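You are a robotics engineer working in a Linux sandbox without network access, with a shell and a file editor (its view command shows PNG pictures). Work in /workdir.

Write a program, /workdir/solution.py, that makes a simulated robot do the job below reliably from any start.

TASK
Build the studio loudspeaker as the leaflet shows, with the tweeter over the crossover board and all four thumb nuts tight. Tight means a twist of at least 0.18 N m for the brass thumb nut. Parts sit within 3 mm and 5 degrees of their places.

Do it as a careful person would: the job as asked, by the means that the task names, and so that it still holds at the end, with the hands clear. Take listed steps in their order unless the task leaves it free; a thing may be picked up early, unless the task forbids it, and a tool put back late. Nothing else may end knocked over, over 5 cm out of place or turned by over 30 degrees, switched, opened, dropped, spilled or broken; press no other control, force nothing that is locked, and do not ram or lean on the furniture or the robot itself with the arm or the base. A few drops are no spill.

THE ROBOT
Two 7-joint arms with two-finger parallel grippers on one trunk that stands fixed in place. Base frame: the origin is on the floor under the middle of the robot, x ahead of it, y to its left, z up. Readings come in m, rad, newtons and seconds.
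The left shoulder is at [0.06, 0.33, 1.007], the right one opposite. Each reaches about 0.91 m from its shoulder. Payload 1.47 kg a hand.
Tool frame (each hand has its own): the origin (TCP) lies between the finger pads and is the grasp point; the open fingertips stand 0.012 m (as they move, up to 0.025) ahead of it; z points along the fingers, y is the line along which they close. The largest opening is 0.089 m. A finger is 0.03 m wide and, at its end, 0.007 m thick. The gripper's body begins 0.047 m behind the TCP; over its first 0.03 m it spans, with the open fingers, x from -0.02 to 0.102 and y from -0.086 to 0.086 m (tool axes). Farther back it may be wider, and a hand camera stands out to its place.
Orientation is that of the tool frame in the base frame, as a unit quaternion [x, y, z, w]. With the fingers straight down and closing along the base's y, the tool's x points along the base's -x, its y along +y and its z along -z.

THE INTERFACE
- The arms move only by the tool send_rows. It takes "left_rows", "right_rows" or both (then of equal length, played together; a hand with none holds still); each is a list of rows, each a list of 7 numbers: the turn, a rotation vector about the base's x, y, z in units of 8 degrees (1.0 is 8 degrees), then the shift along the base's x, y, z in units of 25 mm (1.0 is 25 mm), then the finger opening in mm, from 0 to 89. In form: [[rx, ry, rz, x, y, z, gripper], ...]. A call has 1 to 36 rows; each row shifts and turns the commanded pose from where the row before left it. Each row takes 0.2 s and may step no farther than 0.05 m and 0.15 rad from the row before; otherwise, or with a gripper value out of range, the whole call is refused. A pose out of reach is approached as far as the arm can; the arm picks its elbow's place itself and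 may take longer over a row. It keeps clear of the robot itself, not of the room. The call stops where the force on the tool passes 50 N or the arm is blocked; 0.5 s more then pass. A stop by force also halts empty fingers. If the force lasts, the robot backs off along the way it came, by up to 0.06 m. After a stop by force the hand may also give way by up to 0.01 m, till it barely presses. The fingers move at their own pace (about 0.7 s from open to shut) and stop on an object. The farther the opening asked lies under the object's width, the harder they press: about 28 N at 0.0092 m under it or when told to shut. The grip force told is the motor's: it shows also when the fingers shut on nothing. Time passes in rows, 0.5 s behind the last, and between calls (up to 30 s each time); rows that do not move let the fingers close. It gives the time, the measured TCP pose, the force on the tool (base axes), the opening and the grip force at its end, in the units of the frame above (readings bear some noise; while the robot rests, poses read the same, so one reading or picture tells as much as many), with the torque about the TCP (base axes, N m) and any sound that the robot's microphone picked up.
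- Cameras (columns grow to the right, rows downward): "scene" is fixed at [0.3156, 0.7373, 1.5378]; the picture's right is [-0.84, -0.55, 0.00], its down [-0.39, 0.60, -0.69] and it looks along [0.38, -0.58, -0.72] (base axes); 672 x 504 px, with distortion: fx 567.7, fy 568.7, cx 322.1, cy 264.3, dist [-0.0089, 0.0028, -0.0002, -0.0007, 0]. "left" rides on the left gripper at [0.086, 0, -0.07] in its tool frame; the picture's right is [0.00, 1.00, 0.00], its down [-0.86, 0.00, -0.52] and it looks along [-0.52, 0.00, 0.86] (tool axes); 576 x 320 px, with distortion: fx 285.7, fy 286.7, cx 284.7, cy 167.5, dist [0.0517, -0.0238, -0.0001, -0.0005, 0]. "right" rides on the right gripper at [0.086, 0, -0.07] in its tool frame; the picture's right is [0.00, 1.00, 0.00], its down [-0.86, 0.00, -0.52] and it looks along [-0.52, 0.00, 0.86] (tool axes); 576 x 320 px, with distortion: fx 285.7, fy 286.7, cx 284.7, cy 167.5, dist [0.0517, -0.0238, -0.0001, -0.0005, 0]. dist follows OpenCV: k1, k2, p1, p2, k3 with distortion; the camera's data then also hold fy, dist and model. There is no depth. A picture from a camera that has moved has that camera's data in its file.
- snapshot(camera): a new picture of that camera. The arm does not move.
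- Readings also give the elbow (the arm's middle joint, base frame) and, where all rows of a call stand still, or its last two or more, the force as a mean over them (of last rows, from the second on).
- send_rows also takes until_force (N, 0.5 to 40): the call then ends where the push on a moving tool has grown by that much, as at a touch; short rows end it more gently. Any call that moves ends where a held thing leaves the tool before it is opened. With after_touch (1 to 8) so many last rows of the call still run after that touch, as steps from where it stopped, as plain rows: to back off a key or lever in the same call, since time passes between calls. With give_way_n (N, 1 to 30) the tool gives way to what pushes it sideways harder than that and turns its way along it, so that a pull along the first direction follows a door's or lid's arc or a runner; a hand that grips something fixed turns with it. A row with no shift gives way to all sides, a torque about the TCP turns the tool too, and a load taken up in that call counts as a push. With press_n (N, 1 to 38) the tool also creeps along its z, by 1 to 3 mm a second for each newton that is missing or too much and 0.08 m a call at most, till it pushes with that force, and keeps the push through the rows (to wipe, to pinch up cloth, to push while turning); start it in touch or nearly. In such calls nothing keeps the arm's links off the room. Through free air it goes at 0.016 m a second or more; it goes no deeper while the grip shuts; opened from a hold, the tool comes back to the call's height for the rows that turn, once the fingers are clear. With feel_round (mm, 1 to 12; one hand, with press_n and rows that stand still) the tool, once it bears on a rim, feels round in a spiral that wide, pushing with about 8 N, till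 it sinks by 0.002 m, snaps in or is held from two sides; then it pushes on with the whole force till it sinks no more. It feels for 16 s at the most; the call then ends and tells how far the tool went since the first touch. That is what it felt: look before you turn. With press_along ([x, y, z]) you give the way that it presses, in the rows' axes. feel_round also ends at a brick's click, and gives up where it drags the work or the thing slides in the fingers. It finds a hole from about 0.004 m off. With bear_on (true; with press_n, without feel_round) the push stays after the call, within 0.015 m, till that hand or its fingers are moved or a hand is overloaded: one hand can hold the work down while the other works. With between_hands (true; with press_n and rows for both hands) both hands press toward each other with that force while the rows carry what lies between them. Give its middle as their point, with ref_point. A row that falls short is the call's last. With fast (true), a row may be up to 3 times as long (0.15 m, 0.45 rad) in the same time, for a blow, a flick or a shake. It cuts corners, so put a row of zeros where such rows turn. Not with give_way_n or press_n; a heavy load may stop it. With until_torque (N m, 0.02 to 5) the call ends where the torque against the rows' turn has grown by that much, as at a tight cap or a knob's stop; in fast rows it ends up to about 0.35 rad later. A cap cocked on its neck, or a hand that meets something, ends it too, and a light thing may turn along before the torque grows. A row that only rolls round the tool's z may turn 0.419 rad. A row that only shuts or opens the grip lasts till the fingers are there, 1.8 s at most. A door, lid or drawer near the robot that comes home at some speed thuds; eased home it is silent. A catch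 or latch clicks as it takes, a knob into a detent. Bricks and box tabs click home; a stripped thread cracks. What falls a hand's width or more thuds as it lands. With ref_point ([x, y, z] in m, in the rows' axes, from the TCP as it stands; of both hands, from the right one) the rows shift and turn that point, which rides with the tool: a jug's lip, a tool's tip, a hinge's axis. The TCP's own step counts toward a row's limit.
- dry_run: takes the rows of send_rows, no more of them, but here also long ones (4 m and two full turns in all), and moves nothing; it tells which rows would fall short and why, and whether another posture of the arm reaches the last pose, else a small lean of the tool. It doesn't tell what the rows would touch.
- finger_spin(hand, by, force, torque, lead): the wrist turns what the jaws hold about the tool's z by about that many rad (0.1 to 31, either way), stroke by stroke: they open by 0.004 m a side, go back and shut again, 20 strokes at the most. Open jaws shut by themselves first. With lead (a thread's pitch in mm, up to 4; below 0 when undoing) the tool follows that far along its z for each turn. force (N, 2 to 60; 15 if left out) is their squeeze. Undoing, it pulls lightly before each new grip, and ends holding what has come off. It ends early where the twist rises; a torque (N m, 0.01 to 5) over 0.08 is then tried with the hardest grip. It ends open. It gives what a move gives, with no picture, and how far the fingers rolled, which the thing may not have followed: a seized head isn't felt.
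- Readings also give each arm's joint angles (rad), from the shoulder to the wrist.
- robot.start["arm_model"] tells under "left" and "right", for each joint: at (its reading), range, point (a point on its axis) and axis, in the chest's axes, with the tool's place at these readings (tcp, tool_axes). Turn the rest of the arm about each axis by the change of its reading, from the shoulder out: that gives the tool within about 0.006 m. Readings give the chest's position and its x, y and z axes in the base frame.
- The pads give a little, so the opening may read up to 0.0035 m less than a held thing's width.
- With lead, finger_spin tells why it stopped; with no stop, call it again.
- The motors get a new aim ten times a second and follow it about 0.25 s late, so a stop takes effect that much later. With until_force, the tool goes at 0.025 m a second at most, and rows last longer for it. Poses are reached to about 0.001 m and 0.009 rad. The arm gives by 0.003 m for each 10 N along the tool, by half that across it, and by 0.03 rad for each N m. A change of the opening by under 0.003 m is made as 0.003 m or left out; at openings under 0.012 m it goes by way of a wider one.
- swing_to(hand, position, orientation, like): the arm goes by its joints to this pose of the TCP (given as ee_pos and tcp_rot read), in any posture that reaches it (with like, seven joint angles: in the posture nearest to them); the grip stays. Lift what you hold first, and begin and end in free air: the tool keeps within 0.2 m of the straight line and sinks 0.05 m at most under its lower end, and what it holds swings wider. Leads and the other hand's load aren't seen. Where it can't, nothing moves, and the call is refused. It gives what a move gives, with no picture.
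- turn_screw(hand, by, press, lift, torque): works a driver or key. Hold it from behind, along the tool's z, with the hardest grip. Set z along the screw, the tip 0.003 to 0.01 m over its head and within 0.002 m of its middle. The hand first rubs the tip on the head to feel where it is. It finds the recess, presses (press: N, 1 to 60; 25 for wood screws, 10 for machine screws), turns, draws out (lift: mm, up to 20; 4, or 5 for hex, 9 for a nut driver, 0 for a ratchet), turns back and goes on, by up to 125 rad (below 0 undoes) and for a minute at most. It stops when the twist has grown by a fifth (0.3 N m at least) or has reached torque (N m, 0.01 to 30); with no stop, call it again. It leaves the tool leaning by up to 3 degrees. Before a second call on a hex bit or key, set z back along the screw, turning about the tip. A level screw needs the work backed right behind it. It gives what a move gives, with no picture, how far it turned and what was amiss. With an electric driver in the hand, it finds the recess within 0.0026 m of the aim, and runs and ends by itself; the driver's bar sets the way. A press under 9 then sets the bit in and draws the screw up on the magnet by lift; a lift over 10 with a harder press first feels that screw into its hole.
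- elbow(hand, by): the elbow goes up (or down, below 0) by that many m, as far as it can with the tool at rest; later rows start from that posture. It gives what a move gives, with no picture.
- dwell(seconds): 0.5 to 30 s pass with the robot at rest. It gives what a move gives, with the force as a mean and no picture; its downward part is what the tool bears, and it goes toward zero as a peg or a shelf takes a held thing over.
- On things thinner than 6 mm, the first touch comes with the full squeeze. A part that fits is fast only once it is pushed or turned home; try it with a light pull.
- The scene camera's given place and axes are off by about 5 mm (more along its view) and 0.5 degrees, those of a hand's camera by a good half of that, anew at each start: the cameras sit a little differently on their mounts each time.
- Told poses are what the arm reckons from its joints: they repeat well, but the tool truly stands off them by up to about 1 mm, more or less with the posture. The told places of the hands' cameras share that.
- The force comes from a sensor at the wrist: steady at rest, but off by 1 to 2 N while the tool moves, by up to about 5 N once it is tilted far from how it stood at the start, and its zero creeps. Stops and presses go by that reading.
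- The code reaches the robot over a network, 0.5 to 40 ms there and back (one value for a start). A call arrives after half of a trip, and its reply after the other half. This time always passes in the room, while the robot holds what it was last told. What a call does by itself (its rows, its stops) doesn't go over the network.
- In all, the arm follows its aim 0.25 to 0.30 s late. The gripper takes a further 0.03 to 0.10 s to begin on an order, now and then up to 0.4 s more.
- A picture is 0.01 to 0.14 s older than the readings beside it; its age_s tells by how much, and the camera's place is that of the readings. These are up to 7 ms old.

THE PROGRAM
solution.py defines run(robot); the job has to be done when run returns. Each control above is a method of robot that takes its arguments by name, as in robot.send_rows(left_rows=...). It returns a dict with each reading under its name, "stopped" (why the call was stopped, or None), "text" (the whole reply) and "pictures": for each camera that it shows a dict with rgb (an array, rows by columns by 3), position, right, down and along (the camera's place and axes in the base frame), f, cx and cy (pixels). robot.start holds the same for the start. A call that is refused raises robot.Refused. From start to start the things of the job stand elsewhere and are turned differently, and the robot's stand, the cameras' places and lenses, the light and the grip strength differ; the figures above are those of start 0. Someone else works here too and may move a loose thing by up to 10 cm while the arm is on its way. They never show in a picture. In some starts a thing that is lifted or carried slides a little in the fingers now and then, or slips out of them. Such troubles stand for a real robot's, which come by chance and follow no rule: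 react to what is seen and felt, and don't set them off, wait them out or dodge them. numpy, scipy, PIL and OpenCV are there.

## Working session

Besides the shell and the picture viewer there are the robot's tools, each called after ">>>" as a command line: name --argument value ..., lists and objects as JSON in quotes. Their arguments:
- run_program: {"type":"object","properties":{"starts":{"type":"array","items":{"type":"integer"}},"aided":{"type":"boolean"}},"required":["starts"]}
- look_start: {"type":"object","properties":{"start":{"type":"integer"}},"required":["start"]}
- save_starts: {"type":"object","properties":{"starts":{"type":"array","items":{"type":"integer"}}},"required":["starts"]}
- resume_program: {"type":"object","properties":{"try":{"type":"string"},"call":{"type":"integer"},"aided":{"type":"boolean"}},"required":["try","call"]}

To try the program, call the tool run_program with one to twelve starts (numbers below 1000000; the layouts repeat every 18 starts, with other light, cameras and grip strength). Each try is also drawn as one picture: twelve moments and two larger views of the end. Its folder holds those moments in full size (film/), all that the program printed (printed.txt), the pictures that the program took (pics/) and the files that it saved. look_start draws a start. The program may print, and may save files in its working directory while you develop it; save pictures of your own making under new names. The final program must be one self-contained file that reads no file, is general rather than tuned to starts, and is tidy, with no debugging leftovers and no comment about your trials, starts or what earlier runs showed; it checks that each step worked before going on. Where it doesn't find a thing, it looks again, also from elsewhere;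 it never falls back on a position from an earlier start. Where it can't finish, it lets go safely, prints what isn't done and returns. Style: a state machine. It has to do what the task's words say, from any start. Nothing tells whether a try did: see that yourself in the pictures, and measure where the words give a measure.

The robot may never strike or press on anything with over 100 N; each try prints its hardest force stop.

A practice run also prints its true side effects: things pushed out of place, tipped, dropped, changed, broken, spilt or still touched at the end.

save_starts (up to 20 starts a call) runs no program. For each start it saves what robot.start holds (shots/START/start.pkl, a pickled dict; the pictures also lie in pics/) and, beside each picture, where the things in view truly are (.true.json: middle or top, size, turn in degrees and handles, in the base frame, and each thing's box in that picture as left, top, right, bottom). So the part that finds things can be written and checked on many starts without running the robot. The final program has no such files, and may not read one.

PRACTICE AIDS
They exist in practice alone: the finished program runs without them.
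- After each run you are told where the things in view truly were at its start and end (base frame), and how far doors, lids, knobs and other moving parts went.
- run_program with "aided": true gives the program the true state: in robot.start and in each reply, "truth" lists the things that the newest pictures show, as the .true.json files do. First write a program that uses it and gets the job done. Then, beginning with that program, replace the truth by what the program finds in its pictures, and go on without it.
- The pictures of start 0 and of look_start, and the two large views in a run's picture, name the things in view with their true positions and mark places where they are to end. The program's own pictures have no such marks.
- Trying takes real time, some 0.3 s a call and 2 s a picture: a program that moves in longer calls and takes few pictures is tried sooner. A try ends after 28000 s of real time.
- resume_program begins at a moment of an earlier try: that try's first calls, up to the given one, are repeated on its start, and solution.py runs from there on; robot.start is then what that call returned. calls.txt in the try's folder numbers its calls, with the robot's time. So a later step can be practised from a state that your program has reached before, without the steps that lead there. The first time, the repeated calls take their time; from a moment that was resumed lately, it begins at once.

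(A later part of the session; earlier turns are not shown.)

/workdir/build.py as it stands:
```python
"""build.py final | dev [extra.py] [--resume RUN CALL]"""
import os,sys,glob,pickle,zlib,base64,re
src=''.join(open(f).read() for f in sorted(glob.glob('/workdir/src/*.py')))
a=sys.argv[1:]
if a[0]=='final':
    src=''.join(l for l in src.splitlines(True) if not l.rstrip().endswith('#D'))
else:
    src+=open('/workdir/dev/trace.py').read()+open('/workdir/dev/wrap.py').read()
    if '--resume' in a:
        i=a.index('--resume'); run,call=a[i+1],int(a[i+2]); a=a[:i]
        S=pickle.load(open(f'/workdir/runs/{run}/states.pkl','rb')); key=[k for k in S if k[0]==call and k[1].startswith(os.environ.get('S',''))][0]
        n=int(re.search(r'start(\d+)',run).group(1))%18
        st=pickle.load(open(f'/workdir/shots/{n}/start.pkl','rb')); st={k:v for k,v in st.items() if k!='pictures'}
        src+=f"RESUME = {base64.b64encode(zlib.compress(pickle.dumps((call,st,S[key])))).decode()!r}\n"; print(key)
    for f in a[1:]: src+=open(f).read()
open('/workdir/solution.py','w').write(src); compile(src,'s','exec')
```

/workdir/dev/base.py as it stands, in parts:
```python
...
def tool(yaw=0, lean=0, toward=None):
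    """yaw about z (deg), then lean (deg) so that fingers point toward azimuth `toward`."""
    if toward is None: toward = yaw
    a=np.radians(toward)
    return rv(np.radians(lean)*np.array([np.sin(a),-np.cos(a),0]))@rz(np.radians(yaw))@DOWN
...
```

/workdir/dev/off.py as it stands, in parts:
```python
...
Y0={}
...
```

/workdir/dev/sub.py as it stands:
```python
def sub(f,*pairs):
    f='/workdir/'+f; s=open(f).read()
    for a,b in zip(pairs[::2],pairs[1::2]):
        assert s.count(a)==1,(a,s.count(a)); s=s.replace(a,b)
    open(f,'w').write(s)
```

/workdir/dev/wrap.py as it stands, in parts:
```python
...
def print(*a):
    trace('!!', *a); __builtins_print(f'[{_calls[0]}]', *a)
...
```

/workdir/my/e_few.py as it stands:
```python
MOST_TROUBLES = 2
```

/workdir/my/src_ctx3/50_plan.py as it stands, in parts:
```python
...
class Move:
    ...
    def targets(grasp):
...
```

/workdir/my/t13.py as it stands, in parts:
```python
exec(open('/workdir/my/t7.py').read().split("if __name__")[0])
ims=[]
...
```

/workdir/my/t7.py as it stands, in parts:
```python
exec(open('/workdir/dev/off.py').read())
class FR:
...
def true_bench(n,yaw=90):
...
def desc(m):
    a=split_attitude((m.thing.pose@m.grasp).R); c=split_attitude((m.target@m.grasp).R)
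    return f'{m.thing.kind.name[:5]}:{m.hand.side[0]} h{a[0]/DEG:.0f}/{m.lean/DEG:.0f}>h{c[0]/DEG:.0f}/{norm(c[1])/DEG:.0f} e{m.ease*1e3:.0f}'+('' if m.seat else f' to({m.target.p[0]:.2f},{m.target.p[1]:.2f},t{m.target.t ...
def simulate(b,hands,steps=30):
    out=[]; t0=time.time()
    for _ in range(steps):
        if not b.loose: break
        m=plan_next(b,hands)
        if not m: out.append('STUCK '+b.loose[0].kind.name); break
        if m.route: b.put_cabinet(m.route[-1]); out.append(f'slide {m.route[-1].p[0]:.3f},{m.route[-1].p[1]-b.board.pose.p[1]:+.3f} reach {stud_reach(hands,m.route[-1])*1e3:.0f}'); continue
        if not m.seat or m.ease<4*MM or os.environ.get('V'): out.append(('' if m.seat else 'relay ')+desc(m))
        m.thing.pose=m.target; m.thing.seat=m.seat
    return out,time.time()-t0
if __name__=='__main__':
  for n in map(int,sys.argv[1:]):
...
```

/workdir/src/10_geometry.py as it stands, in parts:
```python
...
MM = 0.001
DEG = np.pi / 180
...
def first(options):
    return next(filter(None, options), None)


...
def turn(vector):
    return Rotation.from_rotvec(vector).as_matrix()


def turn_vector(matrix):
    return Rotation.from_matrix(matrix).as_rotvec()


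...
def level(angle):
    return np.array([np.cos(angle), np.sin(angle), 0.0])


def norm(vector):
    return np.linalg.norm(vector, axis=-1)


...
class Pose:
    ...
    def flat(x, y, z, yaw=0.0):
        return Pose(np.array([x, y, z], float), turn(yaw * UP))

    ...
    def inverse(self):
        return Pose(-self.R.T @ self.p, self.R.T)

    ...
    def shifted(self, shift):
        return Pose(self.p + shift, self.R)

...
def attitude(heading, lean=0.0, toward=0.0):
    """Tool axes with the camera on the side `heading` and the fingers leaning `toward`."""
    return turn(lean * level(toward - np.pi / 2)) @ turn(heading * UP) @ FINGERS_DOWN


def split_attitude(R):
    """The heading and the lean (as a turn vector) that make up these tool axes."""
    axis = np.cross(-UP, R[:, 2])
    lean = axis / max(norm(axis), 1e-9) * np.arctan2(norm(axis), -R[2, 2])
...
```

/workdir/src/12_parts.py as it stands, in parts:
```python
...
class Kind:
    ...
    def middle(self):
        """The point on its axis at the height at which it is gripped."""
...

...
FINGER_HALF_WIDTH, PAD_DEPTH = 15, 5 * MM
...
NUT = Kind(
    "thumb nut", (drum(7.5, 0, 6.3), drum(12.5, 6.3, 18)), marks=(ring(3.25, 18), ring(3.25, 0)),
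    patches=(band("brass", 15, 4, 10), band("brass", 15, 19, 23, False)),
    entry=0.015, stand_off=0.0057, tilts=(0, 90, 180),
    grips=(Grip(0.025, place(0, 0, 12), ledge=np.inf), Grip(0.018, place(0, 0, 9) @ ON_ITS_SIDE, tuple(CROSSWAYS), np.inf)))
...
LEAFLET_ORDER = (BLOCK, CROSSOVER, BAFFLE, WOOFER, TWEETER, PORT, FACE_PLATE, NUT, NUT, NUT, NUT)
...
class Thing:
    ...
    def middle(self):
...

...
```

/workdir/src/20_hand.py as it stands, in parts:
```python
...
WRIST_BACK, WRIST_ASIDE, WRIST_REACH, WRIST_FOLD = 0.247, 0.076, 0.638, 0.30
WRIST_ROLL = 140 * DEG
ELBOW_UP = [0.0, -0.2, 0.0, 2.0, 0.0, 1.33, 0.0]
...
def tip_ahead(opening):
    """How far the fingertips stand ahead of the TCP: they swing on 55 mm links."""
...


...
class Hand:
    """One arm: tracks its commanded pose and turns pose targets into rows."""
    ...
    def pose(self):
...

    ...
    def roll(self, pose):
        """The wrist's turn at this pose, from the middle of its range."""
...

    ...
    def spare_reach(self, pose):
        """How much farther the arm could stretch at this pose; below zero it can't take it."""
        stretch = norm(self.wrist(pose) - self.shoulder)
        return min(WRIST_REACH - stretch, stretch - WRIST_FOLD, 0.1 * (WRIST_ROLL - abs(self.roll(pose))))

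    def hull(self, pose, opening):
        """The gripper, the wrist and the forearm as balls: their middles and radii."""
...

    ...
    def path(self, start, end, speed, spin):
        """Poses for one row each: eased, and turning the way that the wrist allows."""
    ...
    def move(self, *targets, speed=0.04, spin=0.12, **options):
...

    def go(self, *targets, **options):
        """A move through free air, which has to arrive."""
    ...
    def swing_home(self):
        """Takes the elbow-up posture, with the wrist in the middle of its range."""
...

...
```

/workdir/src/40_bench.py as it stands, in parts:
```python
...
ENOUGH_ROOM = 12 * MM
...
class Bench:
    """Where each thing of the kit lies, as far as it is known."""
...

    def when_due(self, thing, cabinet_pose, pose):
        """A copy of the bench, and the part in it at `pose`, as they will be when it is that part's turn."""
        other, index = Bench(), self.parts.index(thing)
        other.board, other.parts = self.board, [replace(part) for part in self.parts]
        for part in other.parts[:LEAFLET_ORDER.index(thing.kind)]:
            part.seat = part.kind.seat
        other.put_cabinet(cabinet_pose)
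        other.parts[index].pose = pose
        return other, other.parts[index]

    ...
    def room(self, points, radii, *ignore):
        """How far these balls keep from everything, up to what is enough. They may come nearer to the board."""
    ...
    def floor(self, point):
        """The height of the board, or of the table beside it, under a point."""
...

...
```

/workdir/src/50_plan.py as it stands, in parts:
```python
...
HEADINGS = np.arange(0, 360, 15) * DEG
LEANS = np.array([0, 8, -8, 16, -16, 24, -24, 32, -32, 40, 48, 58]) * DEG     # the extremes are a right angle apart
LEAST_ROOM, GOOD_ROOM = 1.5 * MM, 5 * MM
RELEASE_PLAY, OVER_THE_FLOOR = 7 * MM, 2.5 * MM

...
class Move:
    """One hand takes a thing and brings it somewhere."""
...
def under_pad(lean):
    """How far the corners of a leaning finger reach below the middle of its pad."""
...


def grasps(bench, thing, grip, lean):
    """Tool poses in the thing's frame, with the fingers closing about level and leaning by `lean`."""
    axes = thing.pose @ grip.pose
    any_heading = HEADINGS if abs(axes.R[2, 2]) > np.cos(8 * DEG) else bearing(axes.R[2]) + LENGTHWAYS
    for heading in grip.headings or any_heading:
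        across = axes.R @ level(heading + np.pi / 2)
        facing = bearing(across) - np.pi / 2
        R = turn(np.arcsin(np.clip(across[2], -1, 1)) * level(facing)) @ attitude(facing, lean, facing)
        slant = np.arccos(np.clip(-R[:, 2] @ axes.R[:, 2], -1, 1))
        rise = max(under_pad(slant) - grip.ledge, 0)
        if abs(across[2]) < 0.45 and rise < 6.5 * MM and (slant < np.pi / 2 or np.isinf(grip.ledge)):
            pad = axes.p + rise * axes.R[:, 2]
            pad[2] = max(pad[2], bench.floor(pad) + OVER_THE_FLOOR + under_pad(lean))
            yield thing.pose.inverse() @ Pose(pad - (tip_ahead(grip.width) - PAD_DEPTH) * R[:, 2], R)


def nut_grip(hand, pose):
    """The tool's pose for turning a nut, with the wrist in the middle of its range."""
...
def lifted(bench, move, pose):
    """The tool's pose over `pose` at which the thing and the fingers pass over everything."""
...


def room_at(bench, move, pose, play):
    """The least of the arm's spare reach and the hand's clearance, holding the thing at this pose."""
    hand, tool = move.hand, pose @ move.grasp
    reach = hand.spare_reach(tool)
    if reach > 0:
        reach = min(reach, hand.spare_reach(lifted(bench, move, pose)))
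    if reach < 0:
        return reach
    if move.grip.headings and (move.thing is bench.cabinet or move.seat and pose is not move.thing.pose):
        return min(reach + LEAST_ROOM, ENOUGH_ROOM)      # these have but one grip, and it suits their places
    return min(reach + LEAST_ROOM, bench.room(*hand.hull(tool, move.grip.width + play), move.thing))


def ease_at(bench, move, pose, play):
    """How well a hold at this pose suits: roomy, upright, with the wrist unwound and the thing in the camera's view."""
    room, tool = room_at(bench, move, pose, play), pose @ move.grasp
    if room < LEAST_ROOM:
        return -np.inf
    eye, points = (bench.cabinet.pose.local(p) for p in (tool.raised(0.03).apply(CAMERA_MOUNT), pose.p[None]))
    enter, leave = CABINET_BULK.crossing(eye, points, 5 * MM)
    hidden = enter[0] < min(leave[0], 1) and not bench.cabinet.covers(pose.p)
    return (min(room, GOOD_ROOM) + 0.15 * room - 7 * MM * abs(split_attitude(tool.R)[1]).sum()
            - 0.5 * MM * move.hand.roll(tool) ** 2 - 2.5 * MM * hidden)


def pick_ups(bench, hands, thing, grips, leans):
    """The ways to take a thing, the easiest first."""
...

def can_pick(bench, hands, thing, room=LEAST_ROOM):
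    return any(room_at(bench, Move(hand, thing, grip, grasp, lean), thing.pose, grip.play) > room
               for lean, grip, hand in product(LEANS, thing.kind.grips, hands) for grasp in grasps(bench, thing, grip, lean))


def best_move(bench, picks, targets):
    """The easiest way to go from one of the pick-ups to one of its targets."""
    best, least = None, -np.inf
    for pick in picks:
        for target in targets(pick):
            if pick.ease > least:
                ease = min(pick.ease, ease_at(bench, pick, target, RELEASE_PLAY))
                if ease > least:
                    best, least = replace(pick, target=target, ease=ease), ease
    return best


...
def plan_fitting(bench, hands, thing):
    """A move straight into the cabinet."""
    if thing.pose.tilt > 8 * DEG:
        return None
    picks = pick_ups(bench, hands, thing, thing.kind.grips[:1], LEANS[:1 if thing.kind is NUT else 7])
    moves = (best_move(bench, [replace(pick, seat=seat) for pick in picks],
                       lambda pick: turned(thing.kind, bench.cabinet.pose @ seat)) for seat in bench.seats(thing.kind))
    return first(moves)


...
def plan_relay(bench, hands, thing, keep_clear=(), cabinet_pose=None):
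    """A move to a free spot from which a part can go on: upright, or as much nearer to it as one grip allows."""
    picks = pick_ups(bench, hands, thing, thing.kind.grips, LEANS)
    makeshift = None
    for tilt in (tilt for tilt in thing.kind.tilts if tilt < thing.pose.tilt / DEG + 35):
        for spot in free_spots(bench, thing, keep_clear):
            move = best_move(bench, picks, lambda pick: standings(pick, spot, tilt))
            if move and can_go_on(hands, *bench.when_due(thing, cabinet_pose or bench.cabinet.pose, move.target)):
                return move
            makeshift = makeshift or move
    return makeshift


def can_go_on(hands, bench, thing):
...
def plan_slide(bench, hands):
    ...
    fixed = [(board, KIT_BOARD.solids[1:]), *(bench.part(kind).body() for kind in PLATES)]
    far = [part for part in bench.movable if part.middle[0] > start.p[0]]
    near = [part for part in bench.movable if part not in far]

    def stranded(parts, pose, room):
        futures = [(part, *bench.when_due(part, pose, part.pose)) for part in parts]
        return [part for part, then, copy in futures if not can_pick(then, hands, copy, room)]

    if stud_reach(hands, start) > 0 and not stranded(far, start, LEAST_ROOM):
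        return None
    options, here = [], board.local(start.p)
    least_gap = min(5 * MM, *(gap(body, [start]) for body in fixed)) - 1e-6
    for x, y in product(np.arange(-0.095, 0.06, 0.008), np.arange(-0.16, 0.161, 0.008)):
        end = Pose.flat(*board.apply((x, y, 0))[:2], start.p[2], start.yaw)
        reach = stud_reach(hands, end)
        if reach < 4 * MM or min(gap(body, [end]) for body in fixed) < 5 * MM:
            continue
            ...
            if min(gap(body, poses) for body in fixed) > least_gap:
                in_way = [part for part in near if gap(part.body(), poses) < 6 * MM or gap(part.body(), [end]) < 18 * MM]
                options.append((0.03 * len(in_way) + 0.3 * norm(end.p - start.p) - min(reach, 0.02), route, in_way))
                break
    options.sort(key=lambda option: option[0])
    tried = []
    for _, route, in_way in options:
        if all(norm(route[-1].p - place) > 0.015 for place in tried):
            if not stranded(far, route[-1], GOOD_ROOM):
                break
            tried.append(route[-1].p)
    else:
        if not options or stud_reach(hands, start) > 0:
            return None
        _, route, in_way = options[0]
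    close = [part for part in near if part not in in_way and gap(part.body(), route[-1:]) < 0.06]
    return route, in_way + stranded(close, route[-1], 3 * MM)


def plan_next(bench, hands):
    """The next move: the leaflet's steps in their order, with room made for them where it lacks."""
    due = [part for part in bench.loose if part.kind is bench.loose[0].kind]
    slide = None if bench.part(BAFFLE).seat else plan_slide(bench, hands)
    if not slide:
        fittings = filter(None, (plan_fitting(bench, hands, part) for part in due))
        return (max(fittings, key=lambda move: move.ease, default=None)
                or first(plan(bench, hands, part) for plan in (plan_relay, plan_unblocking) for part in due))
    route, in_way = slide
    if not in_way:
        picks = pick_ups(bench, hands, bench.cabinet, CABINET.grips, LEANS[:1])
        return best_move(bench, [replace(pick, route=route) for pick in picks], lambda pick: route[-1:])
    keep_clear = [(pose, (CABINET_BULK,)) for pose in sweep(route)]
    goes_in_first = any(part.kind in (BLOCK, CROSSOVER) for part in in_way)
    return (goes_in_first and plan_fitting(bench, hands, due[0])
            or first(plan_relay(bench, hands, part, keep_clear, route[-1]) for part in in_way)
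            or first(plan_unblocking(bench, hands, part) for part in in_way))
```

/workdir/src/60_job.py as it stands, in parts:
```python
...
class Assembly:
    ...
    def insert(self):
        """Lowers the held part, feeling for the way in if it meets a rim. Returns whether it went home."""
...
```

```bash
cd /workdir; python3 - <<'E'
import sys; sys.path.insert(0,'/workdir/dev')
from sub import sub
sub('src/50_plan.py','''            pad = axes.p + rise * axes.R[:, 2]
            pad[2] = max(pad[2], bench.floor(pad) + OVER_THE_FLOOR + under_pad(lean))
            yield thing.pose.inverse() @ Pose(pad - (tip_ahead(grip.width) - PAD_DEPTH) * R[:, 2], R)
''','''            pad = axes.p + rise * axes.R[:, 2]
            if lean > 20 * DEG and bench.floor(pad - 0.025 * level(facing)) > bench.floor(pad):
                pad += 7 * MM * R[:, 0]      # the fingers pass over the board's edge
            pad[2] = max(pad[2], bench.floor(pad) + OVER_THE_FLOOR + under_pad(lean))
            yield thing.pose.inverse() @ Pose(pad - (tip_ahead(grip.width) - PAD_DEPTH) * R[:, 2], R)
''','7 * MM * abs(split_attitude(tool.R)[1]).sum()','7 * MM * norm(split_attitude(tool.R)[1])',
'''    best, least = None, -np.inf
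    for pick in picks:
        for target in targets(pick):
            if pick.ease > least:
                ease = min(pick.ease, ease_at(bench, pick, target, RELEASE_PLAY))
                if ease > least:
                    best, least = replace(pick, target=target, ease=ease), ease
    return best''','''    best, least = None, -np.inf
    for pick in picks:
        for target in targets(pick) if pick.ease + MOST_EASE > least else ():
            ease = pick.ease + ease_at(bench, pick, target, RELEASE_PLAY)
            if ease > least:
                best, least = replace(pick, target=target, ease=ease), ease
    return best''','LEAST_ROOM, GOOD_ROOM = 1.5 * MM, 5 * MM','LEAST_ROOM, GOOD_ROOM = 1.5 * MM, 5 * MM\nMOST_EASE = GOOD_ROOM + 0.15 * ENOUGH_ROOM',
'def can_pick(bench, hands, thing, room=LEAST_ROOM):','def can_pick(bench, hands, thing, leans, room):','product(LEANS, thing.kind.grips, hands) for','product(leans, thing.kind.grips, hands) for',
'def stranded(parts, pose, room):','def stranded(parts, pose, leans, room):','can_pick(then, hands, copy, room)','can_pick(then, hands, copy, leans, room)',
'stranded(far, start, LEAST_ROOM)','stranded(far, start, LEANS, LEAST_ROOM)','stranded(far, route[-1], GOOD_ROOM)','stranded(far, route[-1], LEANS, 3 * MM)','stranded(close, route[-1], 3 * MM)','stranded(close, route[-1], SMALL_LEANS, 3 * MM)',
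'LEANS[:1 if thing.kind is NUT else 7]','[0] if thing.kind is NUT else SMALL_LEANS','CABINET.grips, LEANS[:1])','CABINET.grips, [0])',
'''LEANS = np.array([0, 8, -8, 16, -16, 24, -24, 32, -32, 40, 48, 58]) * DEG     # the extremes are a right angle apart
''','''LEANS = np.array([0, 8, -8, 16, -16, 24, -24, 32, -32, 40, 48, 58]) * DEG     # the extremes are a right angle apart
SMALL_LEANS = LEANS[np.abs(LEANS) < 25 * DEG]
''')
sub('my/t7.py','m.ease<4*MM','m.ease<9*MM')
E
time (for n in $(seq 0 17); do echo $n; done | xargs -P 2 -I{} python3 my/t7.py {} | sort -n | sed 's/relay /R /g; s/thumb/nut/g')
```

```text
0 7s slide 0.616,-0.048 reach 10
1 18s R bass :r h49/8>h15/8 e12 to(0.60,-0.21,t0) | R nut:l h-11/0>h-15/0 e14 to(0.50,0.26,t0) | R nut:r h41/0>h15/0 e14 to(0.50,-0.18,t0) | R nut:r h58/0>h30/0 e13 to(0.62,-0.09,t0) | slide 0.600,-0.040 reach 20
2 13s cross:r h-42/8>h60/8 e7 | R nut:r h42/0>h45/0 e14 to(0.52,0.17,t0) | slide 0.616,-0.016 reach 21 | R nut:r h75/16>h15/16 e9 to(0.60,-0.25,t0)
3 16s R nut:r h67/0>h15/0 e13 to(0.53,-0.20,t0) | R nut:r h-12/8>h-0/8 e11 to(0.59,-0.26,t0) | slide 0.632,-0.016 reach 23 | R nut:l h65/-8>h-15/8 e9 to(0.59,0.22,t0)
4 12s R bass :r h53/0>h15/0 e14 to(0.59,-0.23,t0) | slide 0.632,-0.016 reach 22 | R nut:r h-83/-8>h15/8 e10 to(0.60,-0.20,t0)
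5 16s R nut:r h25/0>h15/0 e9 to(0.52,-0.19,t0) | R nut:r h68/0>h15/0 e13 to(0.59,-0.19,t0) | slide 0.648,-0.016 reach 8 | R nut:l h-153/-16>h-15/16 e6 to(0.53,0.22,t0)
6 6s slide 0.632,-0.032 reach 19 | nut:l h-174/0>h-30/0 e6 | STUCK nut nut
7 13s R nut:r h74/0>h-0/0 e12 to(0.57,-0.30,t0) | slide 0.624,-0.040 reach 20 | bass :l h-10/24>h-30/24 e7 | R nut:r h170/-8>h15/8 e9 to(0.52,-0.17,t0)
8 24s R tweet:r h32/0>h-0/0 e14 to(0.60,-0.33,t0) | R bass :l h-72/0>h-0/0 e13 to(0.60,0.27,t0) | R nut:l h-25/0>h-15/0 e14 to(0.50,0.21,t0) | R nut:r h19/0>h15/0 e14 to(0.62,-0.24,t0) | R nut:r h42/0>h-0/0 e14 to(0.52,-0.35,t0) | slide 0.584,-0.128 reach 44 | STUCK nut nut
9 9s R nut:r h153/0>h45/0 e11 to(0.50,0.11,t0) | slide 0.632,-0.016 reach 7 | nut:r h176/0>h15/0 e8
10 16s R nut:r h-13/0>h-15/0 e13 to(0.53,-0.47,t0) | R nut:r h28/0>h45/0 e14 to(0.50,0.04,t0) | R nut:r h45/0>h-15/0 e14 to(0.60,-0.50,t0) | slide 0.608,-0.048 reach 20 | baffl:l h14/24>h14/24 e7 | bass :l h46/16>h-45/16 e8 | R nut:r h12/24>h45/24 e7 to(0.54,0.12,t0)
11 19s R bass :r h45/8>h-0/8 e12 to(0.52,-0.32,t0) | R nut:r h-9/0>h15/0 e13 to(0.62,-0.19,t0) | R nut:r h55/0>h30/0 e14 to(0.50,0.01,t0) | slide 0.632,-0.016 reach 22 | R nut:r h52/16>h45/16 e9 to(0.52,0.22,t0)
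12 17s R bass :r h155/0>h30/0 e11 to(0.50,0.01,t0) | R nut:r h2/0>h15/0 e10 to(0.60,-0.25,t0) | R nut:r h69/0>h-15/0 e13 to(0.52,-0.40,t0) | slide 0.632,-0.016 reach 22
13 12s R bass :r h32/0>h15/0 e14 to(0.52,-0.25,t0) | R nut:r h44/8>h15/8 e11 to(0.60,-0.21,t0) | slide 0.608,-0.048 reach 17 | R nut:l h7/8>h-0/8 e9 to(0.52,0.32,t0)
14 14s R nut:r h20/0>h-0/0 e14 to(0.52,-0.34,t0) | slide 0.616,-0.024 reach 18 | R nut:l h-172/-8>h-15/8 e7 to(0.52,0.17,t0) | R nut:l h84/-8>h-15/8 e9 to(0.52,0.14,t0)
15 15s R bass :r h56/0>h-0/0 e14 to(0.53,-0.37,t0) | R nut:l h-79/0>h-45/0 e13 to(0.50,-0.01,t0) | slide 0.640,-0.016 reach 15 | cross:l h78/8>h-90/8 e9 | R nut:l h-169/-8>h-15/8 e7 to(0.53,0.22,t0)
16 13s R bass :r h36/8>h15/8 e12 to(0.53,-0.20,t0) | R nut:r h-18/0>h15/0 e13 to(0.60,-0.19,t0) | slide 0.632,-0.016 reach 22 | R nut:r h53/32>h15/32 e4 to(0.60,-0.20,t0)
17 8s R nut:l h-20/8>h-45/8 e11 to(0.52,-0.17,t0) | slide 0.640,-0.048 reach 9 | dampi:l h-87/24>h0/24 e6 | R nut:l h-60/32>h-15/32 e2 to(0.63,-0.18,t0)
real	2m12.412s
user	4m16.068s
sys	0m0.682s
```

```bash
cd /workdir; cat > my/t14.py <<'E'
exec(open('/workdir/my/t7.py').read().split("if __name__")[0])
for n,yaw,cab in ((6,90,(.632,-.032)),(8,90,(.64,-.048)),(8,0,(.64,-.048))):
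    r=FR(n); hands=[Hand(r,s) for s in('left','right')]; b=true_bench(n,yaw)
    th=max(b.parts,key=lambda p:p.pose.p[0])
    then,t=b.when_due(th,Pose.flat(cab[0],Y0[n]+cab[1],.752),th.pose)
    for p in then.parts:
        if p is not t and p.kind is NUT: p.pose=None
    print(n,yaw)
    for grip in NUT.grips:
      for lean in LEANS[LEANS>.4]:
        out=[]
        for h in hands:
            best=[]
            for g in grasps(then,t,grip,lean):
                m=Move(h,t,grip,g,lean); tool=t.pose@g
                best.append((room_at(then,m,t.pose,grip.play),split_attitude(tool.R)[0]/DEG,h.spare_reach(tool),h.spare_reach(lifted(then,m,t.pose)),then.room(*h.hull(tool,grip.width+grip.play),t)))
            if best: a=max(best); out.append(f'{h.side[0]} room {a[0]*1e3:.1f} h{a[1]:.0f} reach {a[2]*1e3:.0f}/{a[3]*1e3:.0f} clear {a[4]*1e3:.1f}')
        if out: print('  ',grip.width,round(lean/DEG),out)
    P=pick_ups(then,hands,t,NUT.grips,LEANS); print(len(P),[desc(replace(m,target=t.pose)) for m in P[:4]]); print(plan_relay(then,hands,t) is not None)
E
python3 my/t14.py; grep -h "thumb nut" runs/016_start*/trace.txt | grep sighting | head -0; cat my/t8.py | head -30
```

```text
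6 90
   0.025 24 ['l room -40.6 h-15 reach -41/-48 clear 12.0', 'r room -76.9 h30 reach -77/-84 clear 12.0']
   0.025 32 ['l room -15.1 h-15 reach -15/-17 clear 9.1', 'r room -51.3 h30 reach -51/-53 clear 12.0']
   0.025 40 ['l room 4.2 h-30 reach 3/8 clear 5.6', 'r room -31.3 h30 reach -31/-26 clear -16.1']
   0.025 48 ['l room -7.0 h-45 reach 5/14 clear -7.0', 'r room -17.7 h30 reach -18/-5 clear -48.3']
   0.025 58 ['l room -4.0 h-45 reach 15/33 clear -4.0', 'r room -10.7 h30 reach -11/13 clear -86.1']
1 ['thumb:l h-30/40>h-30/40 e-0 to(0.87,0.05,t180)']
True
8 90
   0.025 24 ['l room -90.0 h-90 reach -90/-102 clear -50.0', 'r room -114.9 h90 reach -115/-126 clear -50.0']
   0.025 32 ['l room -84.1 h-90 reach -84/-93 clear -55.8', 'r room -105.8 h90 reach -106/-114 clear -55.8']
   0.025 40 ['l room -80.5 h-90 reach -80/-85 clear -59.1', 'r room -99.2 h90 reach -99/-103 clear -59.1']
   0.025 48 ['l room -79.1 h-90 reach -79/-79 clear -59.8', 'r room -95.2 h90 reach -95/-94 clear -59.8']
   0.025 58 ['l room -80.6 h-90 reach -81/-73 clear -60.7', 'r room -93.7 h90 reach -94/-86 clear -60.7']
   0.018 24 ['l room -32.5 h-0 reach -33/-42 clear 12.0', 'r room -68.5 h-0 reach -68/-78 clear 12.0']
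   0.018 32 ['l room -7.8 h-0 reach -8/-12 clear -2.0', 'r room -44.5 h-0 reach -45/-49 clear -2.0']
   0.018 40 ['l room -20.3 h-0 reach 12/15 clear -20.3', 'r room -25.1 h-0 reach -25/-23 clear -20.3']
   0.018 48 ['l room -30.8 h-0 reach 26/36 clear -30.8', 'r room -10.5 h-0 reach -11/-2 clear -30.8']
   0.018 58 ['l room -58.6 h-0 reach 37/56 clear -58.6', 'r room -56.4 h-0 reach 1/18 clear -56.4']
0 []
False
8 0
   0.025 24 ['l room -31.5 h0 reach -31/-41 clear 12.0', 'r room -69.9 h0 reach -70/-79 clear 12.0']
   0.025 32 ['l room -6.7 h0 reach -7/-11 clear -2.1', 'r room -46.0 h0 reach -46/-50 clear -2.1']
   0.025 40 ['l room -20.2 h0 reach 13/16 clear -20.2', 'r room -26.6 h0 reach -27/-25 clear -20.2']
   0.025 48 ['l room -30.7 h0 reach 28/38 clear -30.7', 'r room -12.1 h0 reach -12/-4 clear -30.7']
   0.025 58 ['l room -59.0 h0 reach 38/57 clear -59.0', 'r room -0.6 h0 reach -1/16 clear -56.2']
   0.018 24 ['l room -87.1 h-90 reach -87/-100 clear -52.8', 'r room -112.0 h90 reach -112/-123 clear -52.8']
   0.018 32 ['l room -81.1 h-90 reach -81/-90 clear -58.5', 'r room -102.9 h90 reach -103/-111 clear -58.5']
   0.018 40 ['l room -77.5 h-90 reach -77/-82 clear -61.5', 'r room -96.3 h90 reach -96/-100 clear -61.5']
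   0.018 48 ['l room -76.1 h-90 reach -76/-76 clear -61.9', 'r room -92.2 h90 reach -92/-91 clear -61.9']
   0.018 58 ['l room -77.6 h-90 reach -78/-70 clear -62.3', 'r room -90.8 h90 reach -91/-83 clear -62.3']
0 []
False
exec(open('/workdir/dev/off.py').read())
KN={'loudspeaker cabinet':CABINET,'woofer':WOOFER,'damping block':BLOCK,'crossover board':CROSSOVER,'tweeter':TWEETER,'bass port tube':PORT,'brass thumb nut':NUT}
import io,contextlib
R={}
for n in map(int,sys.argv[1:]):
    H,P=load(f'008_start{n}'); T=truth(n); b=Bench(); b.board.pose=Pose.flat(.655,Y0[n],.752)
    for side,k in (('left',BAFFLE),('right',FACE_PLATE)):
        own=[p for p in P if p.hand.side==side]; tp=np.array([.735,Y0[n]+.275*H[side].sign,.768])
        b.part(k).pose=fit_edges(k,Pose.flat(*tp),own,[.02,.02,.02,.004,.004,.3],calibrate=True,spans=(12,9,7,5,3,2,2)).pose
    _lines.clear(); b.search([p for p in P if p.tag in('survey','behind')])
    o=[]
    for l in _lines:
        w=l.split(']')[1].split('[')[0].split(None,1)[1].strip(); p=np.array(l.split('[')[2].split(']')[0].split(),float); t,sc,q=l.split(']')[2].split()
        k=KINDS[w]; e=min(norm((tpose(x).p-p)[:2]) for x in T if KN.get(x['name']) is k)
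        o.append(f'{w[:4]} {sc[1:] or 1}/{q[1:] or 1}'+(f' t{t}' if t!='0' else '')+(f' {e*1e3:.0f}' if e<.016 else ' X'))
    print(n,[m.kind.name for m in b.missing],' | '.join(o))
```

```bash
cd /workdir; python3 - <<'E'
import sys; sys.path.insert(0,'/workdir/dev')
from sub import sub
sub('src/40_bench.py','''    def when_due(self, thing, cabinet_pose, pose):
        """A copy of the bench, and the part in it at `pose`, as they will be when it is that part's turn."""
        other, index = Bench(), self.parts.index(thing)
        other.board, other.parts = self.board, [replace(part) for part in self.parts]
        for part in other.parts[:LEAFLET_ORDER.index(thing.kind)]:
''','''    def imagined(self, thing, pose, cabinet_pose, when_due=True):
        """A copy of the bench and of a part in it, with both put elsewhere and, if asked, the earlier steps done."""
        other, index = Bench(), self.parts.index(thing)
        other.board, other.parts = self.board, [replace(part) for part in self.parts]
        for part in other.parts[:LEAFLET_ORDER.index(thing.kind) * when_due]:
''')
sub('src/50_plan.py','bench.when_due(thing, cabinet_pose or bench.cabinet.pose, move.target)','bench.imagined(thing, move.target, cabinet_pose or bench.cabinet.pose)',
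'*bench.when_due(part, pose, part.pose))','*bench.imagined(part, part.pose, pose, part in near))',
'''    if not slide:
        fittings = filter(None, (plan_fitting(bench, hands, part) for part in due))
        return (max(fittings, key=lambda move: move.ease, default=None)
''','''    if not slide:
        cabinet = bench.cabinet.pose
        behind = [part for part in bench.movable if part.middle[0] > cabinet.p[0] + 0.07
                  and not can_go_on(hands, *bench.imagined(part, part.pose, cabinet))]
        fittings = filter(None, (plan_fitting(bench, hands, part) for part in due))
        return (first(plan_relay(bench, hands, part) for part in behind)
                or max(fittings, key=lambda move: move.ease, default=None)
''',
'''    if reach > 0:
        reach = min(reach, hand.spare_reach(lifted(bench, move, pose)))
    if reach < 0:
        return reach
''','''    if reach > -LAST_STRETCH:
        reach = min(reach, hand.spare_reach(lifted(bench, move, pose)))
    reach = LEAST_ROOM + 0.4 * (reach + LAST_STRETCH)
    if reach < LEAST_ROOM:
        return reach
''','min(reach + LEAST_ROOM, ENOUGH_ROOM) ','min(reach, ENOUGH_ROOM) ','min(reach + LEAST_ROOM, bench.room','min(reach, bench.room',
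'LEANS = np.array([0, 8, -8, 16, -16, 24, -24, 32, -32, 40, 48, 58])','LEANS = np.array([0, 8, -8, 16, -16, 24, -24, 28, 32, -32, 36, 40, 48, 58])')
sub('src/20_hand.py','WRIST_ROLL = 140 * DEG','LAST_STRETCH = 6 * MM    # what the arm can add to that when nearly straight\nWRIST_ROLL = 140 * DEG',
 'return min(WRIST_REACH - stretch, stretch - WRIST_FOLD, 0.1 * (WRIST_ROLL - abs(self.roll(pose))))','return min(WRIST_REACH - stretch, stretch - WRIST_FOLD, 0.2 * (WRIST_ROLL - abs(self.roll(pose))))')
E
time (for n in 6 7 8 10 16 17 2 14; do echo $n; done | xargs -P 2 -I{} python3 my/t7.py {} | sort -n | sed 's/relay /R /g; s/thumb/nut/g')
cat > my/e.py <<'E'
def EXPERIMENT(job):
    h=job.hands[0]
    for o in job.hands: o.swing_home()
    for lean,z in ((0,.98),(36,.93)):
        R=attitude(-.3,lean*DEG,-.3); p=Pose(np.array([.6,.1,z]),R); h.go(p)
        while h.spare_reach(p)>0.004: p=p.shifted(level(-.4)*MM)
        h.move(p)
        for i in range(9):
            h.move(p); print(lean,round(h.spare_reach(p)*1e3,1),(h.pose.p-p.p)/MM,turn_vector(h.pose.R@p.R.T)/DEG,h.readings['joint angles'][3]); p=p.shifted(level(-.4)*2*MM)
E
python3 build.py dev my/e.py
```

```text
2 72s cross:r h-42/8>h60/8 e7 | R nut:l h-48/0>h-15/0 e14 to(0.52,0.17,t0) | slide 0.616,-0.016 reach 21 | R nut:r h-0/8>h15/8 e11 to(0.60,-0.25,t0)
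6 14s slide 0.632,-0.032 reach 19 | R nut:l h-30/40>h-45/40 e2 to(0.56,-0.22,t180) | nut:l h-174/0>h-30/0 e6 | R nut:r h60/58>h-0/32 e2 to(0.57,-0.22,t90) | R nut:l h-0/58>h-165/32 e-0 to(0.56,-0.22,t0)
7 17s R nut:r h74/0>h-0/0 e12 to(0.57,-0.30,t0) | slide 0.624,-0.040 reach 20 | bass :l h-10/24>h-30/24 e6 | R nut:r h170/-8>h15/8 e9 to(0.52,-0.17,t0)
8 25s R tweet:r h32/0>h15/0 e14 to(0.54,-0.14,t0) | R bass :l h-72/0>h-0/0 e13 to(0.60,0.27,t0) | R nut:r h42/0>h-0/0 e14 to(0.60,-0.35,t0) | slide 0.624,-0.040 reach 20 | R nut:l h-0/36>h-15/0 e8 to(0.50,0.19,t90) | R nut:l h20/8>h-0/8 e10 to(0.59,0.27,t0) | R nut:l h-105/58>h-15/32 e1 to(0.52,0.27,t0)
10 21s R nut:r h-13/0>h-15/0 e13 to(0.53,-0.47,t0) | R nut:r h28/0>h45/0 e14 to(0.50,0.04,t0) | R nut:r h45/0>h-15/0 e14 to(0.60,-0.50,t0) | slide 0.608,-0.048 reach 20 | R nut:r h12/24>h-0/24 e7 to(0.62,0.06,t0) | baffl:l h14/24>h14/24 e7 | bass :l h-59/16>h-45/16 e8
14 15s R nut:r h20/0>h-0/0 e14 to(0.52,-0.34,t0) | slide 0.616,-0.024 reach 18 | R nut:l h-172/-8>h-15/8 e7 to(0.52,0.17,t0) | R nut:l h84/-8>h-15/8 e9 to(0.60,0.17,t0)
16 15s R bass :r h36/8>h15/8 e12 to(0.53,-0.20,t0) | R nut:r h-18/0>h15/0 e13 to(0.60,-0.19,t0) | slide 0.632,-0.016 reach 22 | R nut:r h38/28>h30/28 e6 to(0.50,-0.04,t0)
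17 10s R nut:l h-20/8>h-45/8 e11 to(0.52,-0.17,t0) | slide 0.640,-0.048 reach 9 | R nut:l h-45/28>h-30/28 e6 to(0.50,-0.00,t0) | dampi:l h-87/24>h0/24 e6
real	2m3.472s
user	3m9.772s
sys	0m0.416s
```

>>> run_program --starts '[0]' --aided true

```text
start 0: the program ran to its end; ended at 28 s after 24 calls; force stops 0; side effects: none; picture: runs/019_start0/film.png
truly, at the start (base frame, m): crossover board middle [0.584, 0.353, 0.769], turned 79.0 degrees; damping block middle [0.535, -0.014, 0.767], turned 3.0 degrees; baffle board middle [0.735, 0.395, 0.774], turned -90.0 degrees; woofer middle [0.565, 0.46, 0.784], turned -90.0 degrees; tweeter middle [0.522, -0.198, 0.769], turned 51.0 degrees; bass port tube middle [0.501, 0.1, 0.78], turned -31.0 degrees; loudspeaker face plate middle [0.735, -0.155, 0.772], turned -90.0 degrees; brass thumb nut middle [0.639, -0.154, 0.761], turned 0.0 degrees; brass thumb nut middle [0.598, -0.135, 0.761], turned -88.0 degrees; brass thumb nut middle [0.481, 0.194, 0.761], turned 178.0 degrees; brass thumb nut middle [0.546, -0.105, 0.761], turned 139.0 degrees; loudspeaker kit board middle [0.655, 0.12, 0.754], turned -90.0 degrees; loudspeaker cabinet middle [0.717, 0.12, 0.814], turned -90.0 degrees
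truly, at the end (base frame, m): crossover board middle [0.584, 0.353, 0.769], turned 79.0 degrees; damping block middle [0.535, -0.014, 0.767], turned 3.0 degrees; baffle board middle [0.735, 0.395, 0.774], turned -90.0 degrees; woofer middle [0.565, 0.46, 0.784], turned -90.0 degrees; tweeter middle [0.522, -0.198, 0.769], turned 51.0 degrees; bass port tube middle [0.501, 0.1, 0.78], turned -31.0 degrees; loudspeaker face plate middle [0.735, -0.155, 0.772], turned -90.0 degrees; brass thumb nut middle [0.639, -0.154, 0.761], turned 0.0 degrees; brass thumb nut middle [0.598, -0.135, 0.761], turned -88.0 degrees; brass thumb nut middle [0.481, 0.194, 0.761], turned 178.0 degrees; brass thumb nut middle [0.546, -0.105, 0.761], turned 139.0 degrees; loudspeaker leaflet middle [0.991, 0.069, 0.873], turned -85.0 degrees; loudspeaker cabinet middle [0.717, 0.12, 0.814], turned -90.0 degrees; loudspeaker kit board middle [0.655, 0.12, 0.754], turned -90.0 degrees
[5] 0 3.7 [-0.0691  0.0111  0.9   ] [-0.0171 -0.1134 -0.1903] 0.824
[6] 0 1.8 [-0.0112 -0.21    1.3   ] [-0.0171 -0.1133 -0.0597] 0.792
[7] 0 -0.1 [-0.3534  0.3688  0.9   ] [ 0.      0.     -0.1903] 0.77
[8] 0 -2.0 [-0.4955 -0.2523  1.    ] [-0.0171 -0.1134 -0.1903] 0.731
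[9] 0 -3.9 [0.1624 0.2265 1.    ] [-0.1304 -0.0962 -0.0597] 0.696
[10] 0 -5.7 [ 0.2203 -0.0947  0.2   ] [ 0.      0.     -0.0597] 0.648
[11] 0 -7.6 [-0.1219  0.4842  0.2   ] [ 0.      0.     -0.0597] 0.613
[12] 0 -9.5 [-0.264 -0.337  0.7  ] [-0.1305 -0.0962 -0.1903] 0.541
[13] 0 -11.4 [-0.5061  0.5418  0.4   ] [-0.1305 -0.0962 -0.1903] 0.48
[16] 36 3.2 [-0.3442  0.0652 -0.1   ] [ 0.1698 -0.1993  0.199 ] 0.808
[17] 36 1.2 [-0.7863  0.444  -0.1   ] [ 0.1698 -0.1993  0.199 ] 0.787
[18] 36 -0.8 [-0.8284 -0.0772 -0.1   ] [ 0.062 -0.183  0.164] 0.752
[19] 36 -2.8 [-0.4706  0.6017  0.3   ] [ 0.1698 -0.1993  0.199 ] 0.719
[20] 36 -4.8 [-0.6127 -0.0195 -0.5   ] [ 0.1698 -0.1993  0.199 ] 0.674
[21] 36 -6.8 [-1.0548  0.5594  0.3   ] [ 0.062 -0.183  0.164] 0.644
[22] 36 -8.8 [-0.7969  0.0382  0.6   ] [ 0.062 -0.183  0.164] 0.579
[23] 36 -10.7 [-1.139 -0.683  0.2  ] [ 0.097  -0.1883  0.0562] 0.483
[24] 36 -12.7 [-1.2812  1.2959  0.5   ] [ 0.027  -0.1778  0.2718] 0.44
calls 24 pics 0 cpu 0
```

```bash
cd /workdir; sed -i 's/^LAST_STRETCH = 6 \* MM/LAST_STRETCH = 7 * MM/' src/20_hand.py; echo "MOST_TROUBLES = 3" > my/e_few.py; python3 build.py dev my/e_few.py
```

```text
(no output)
```

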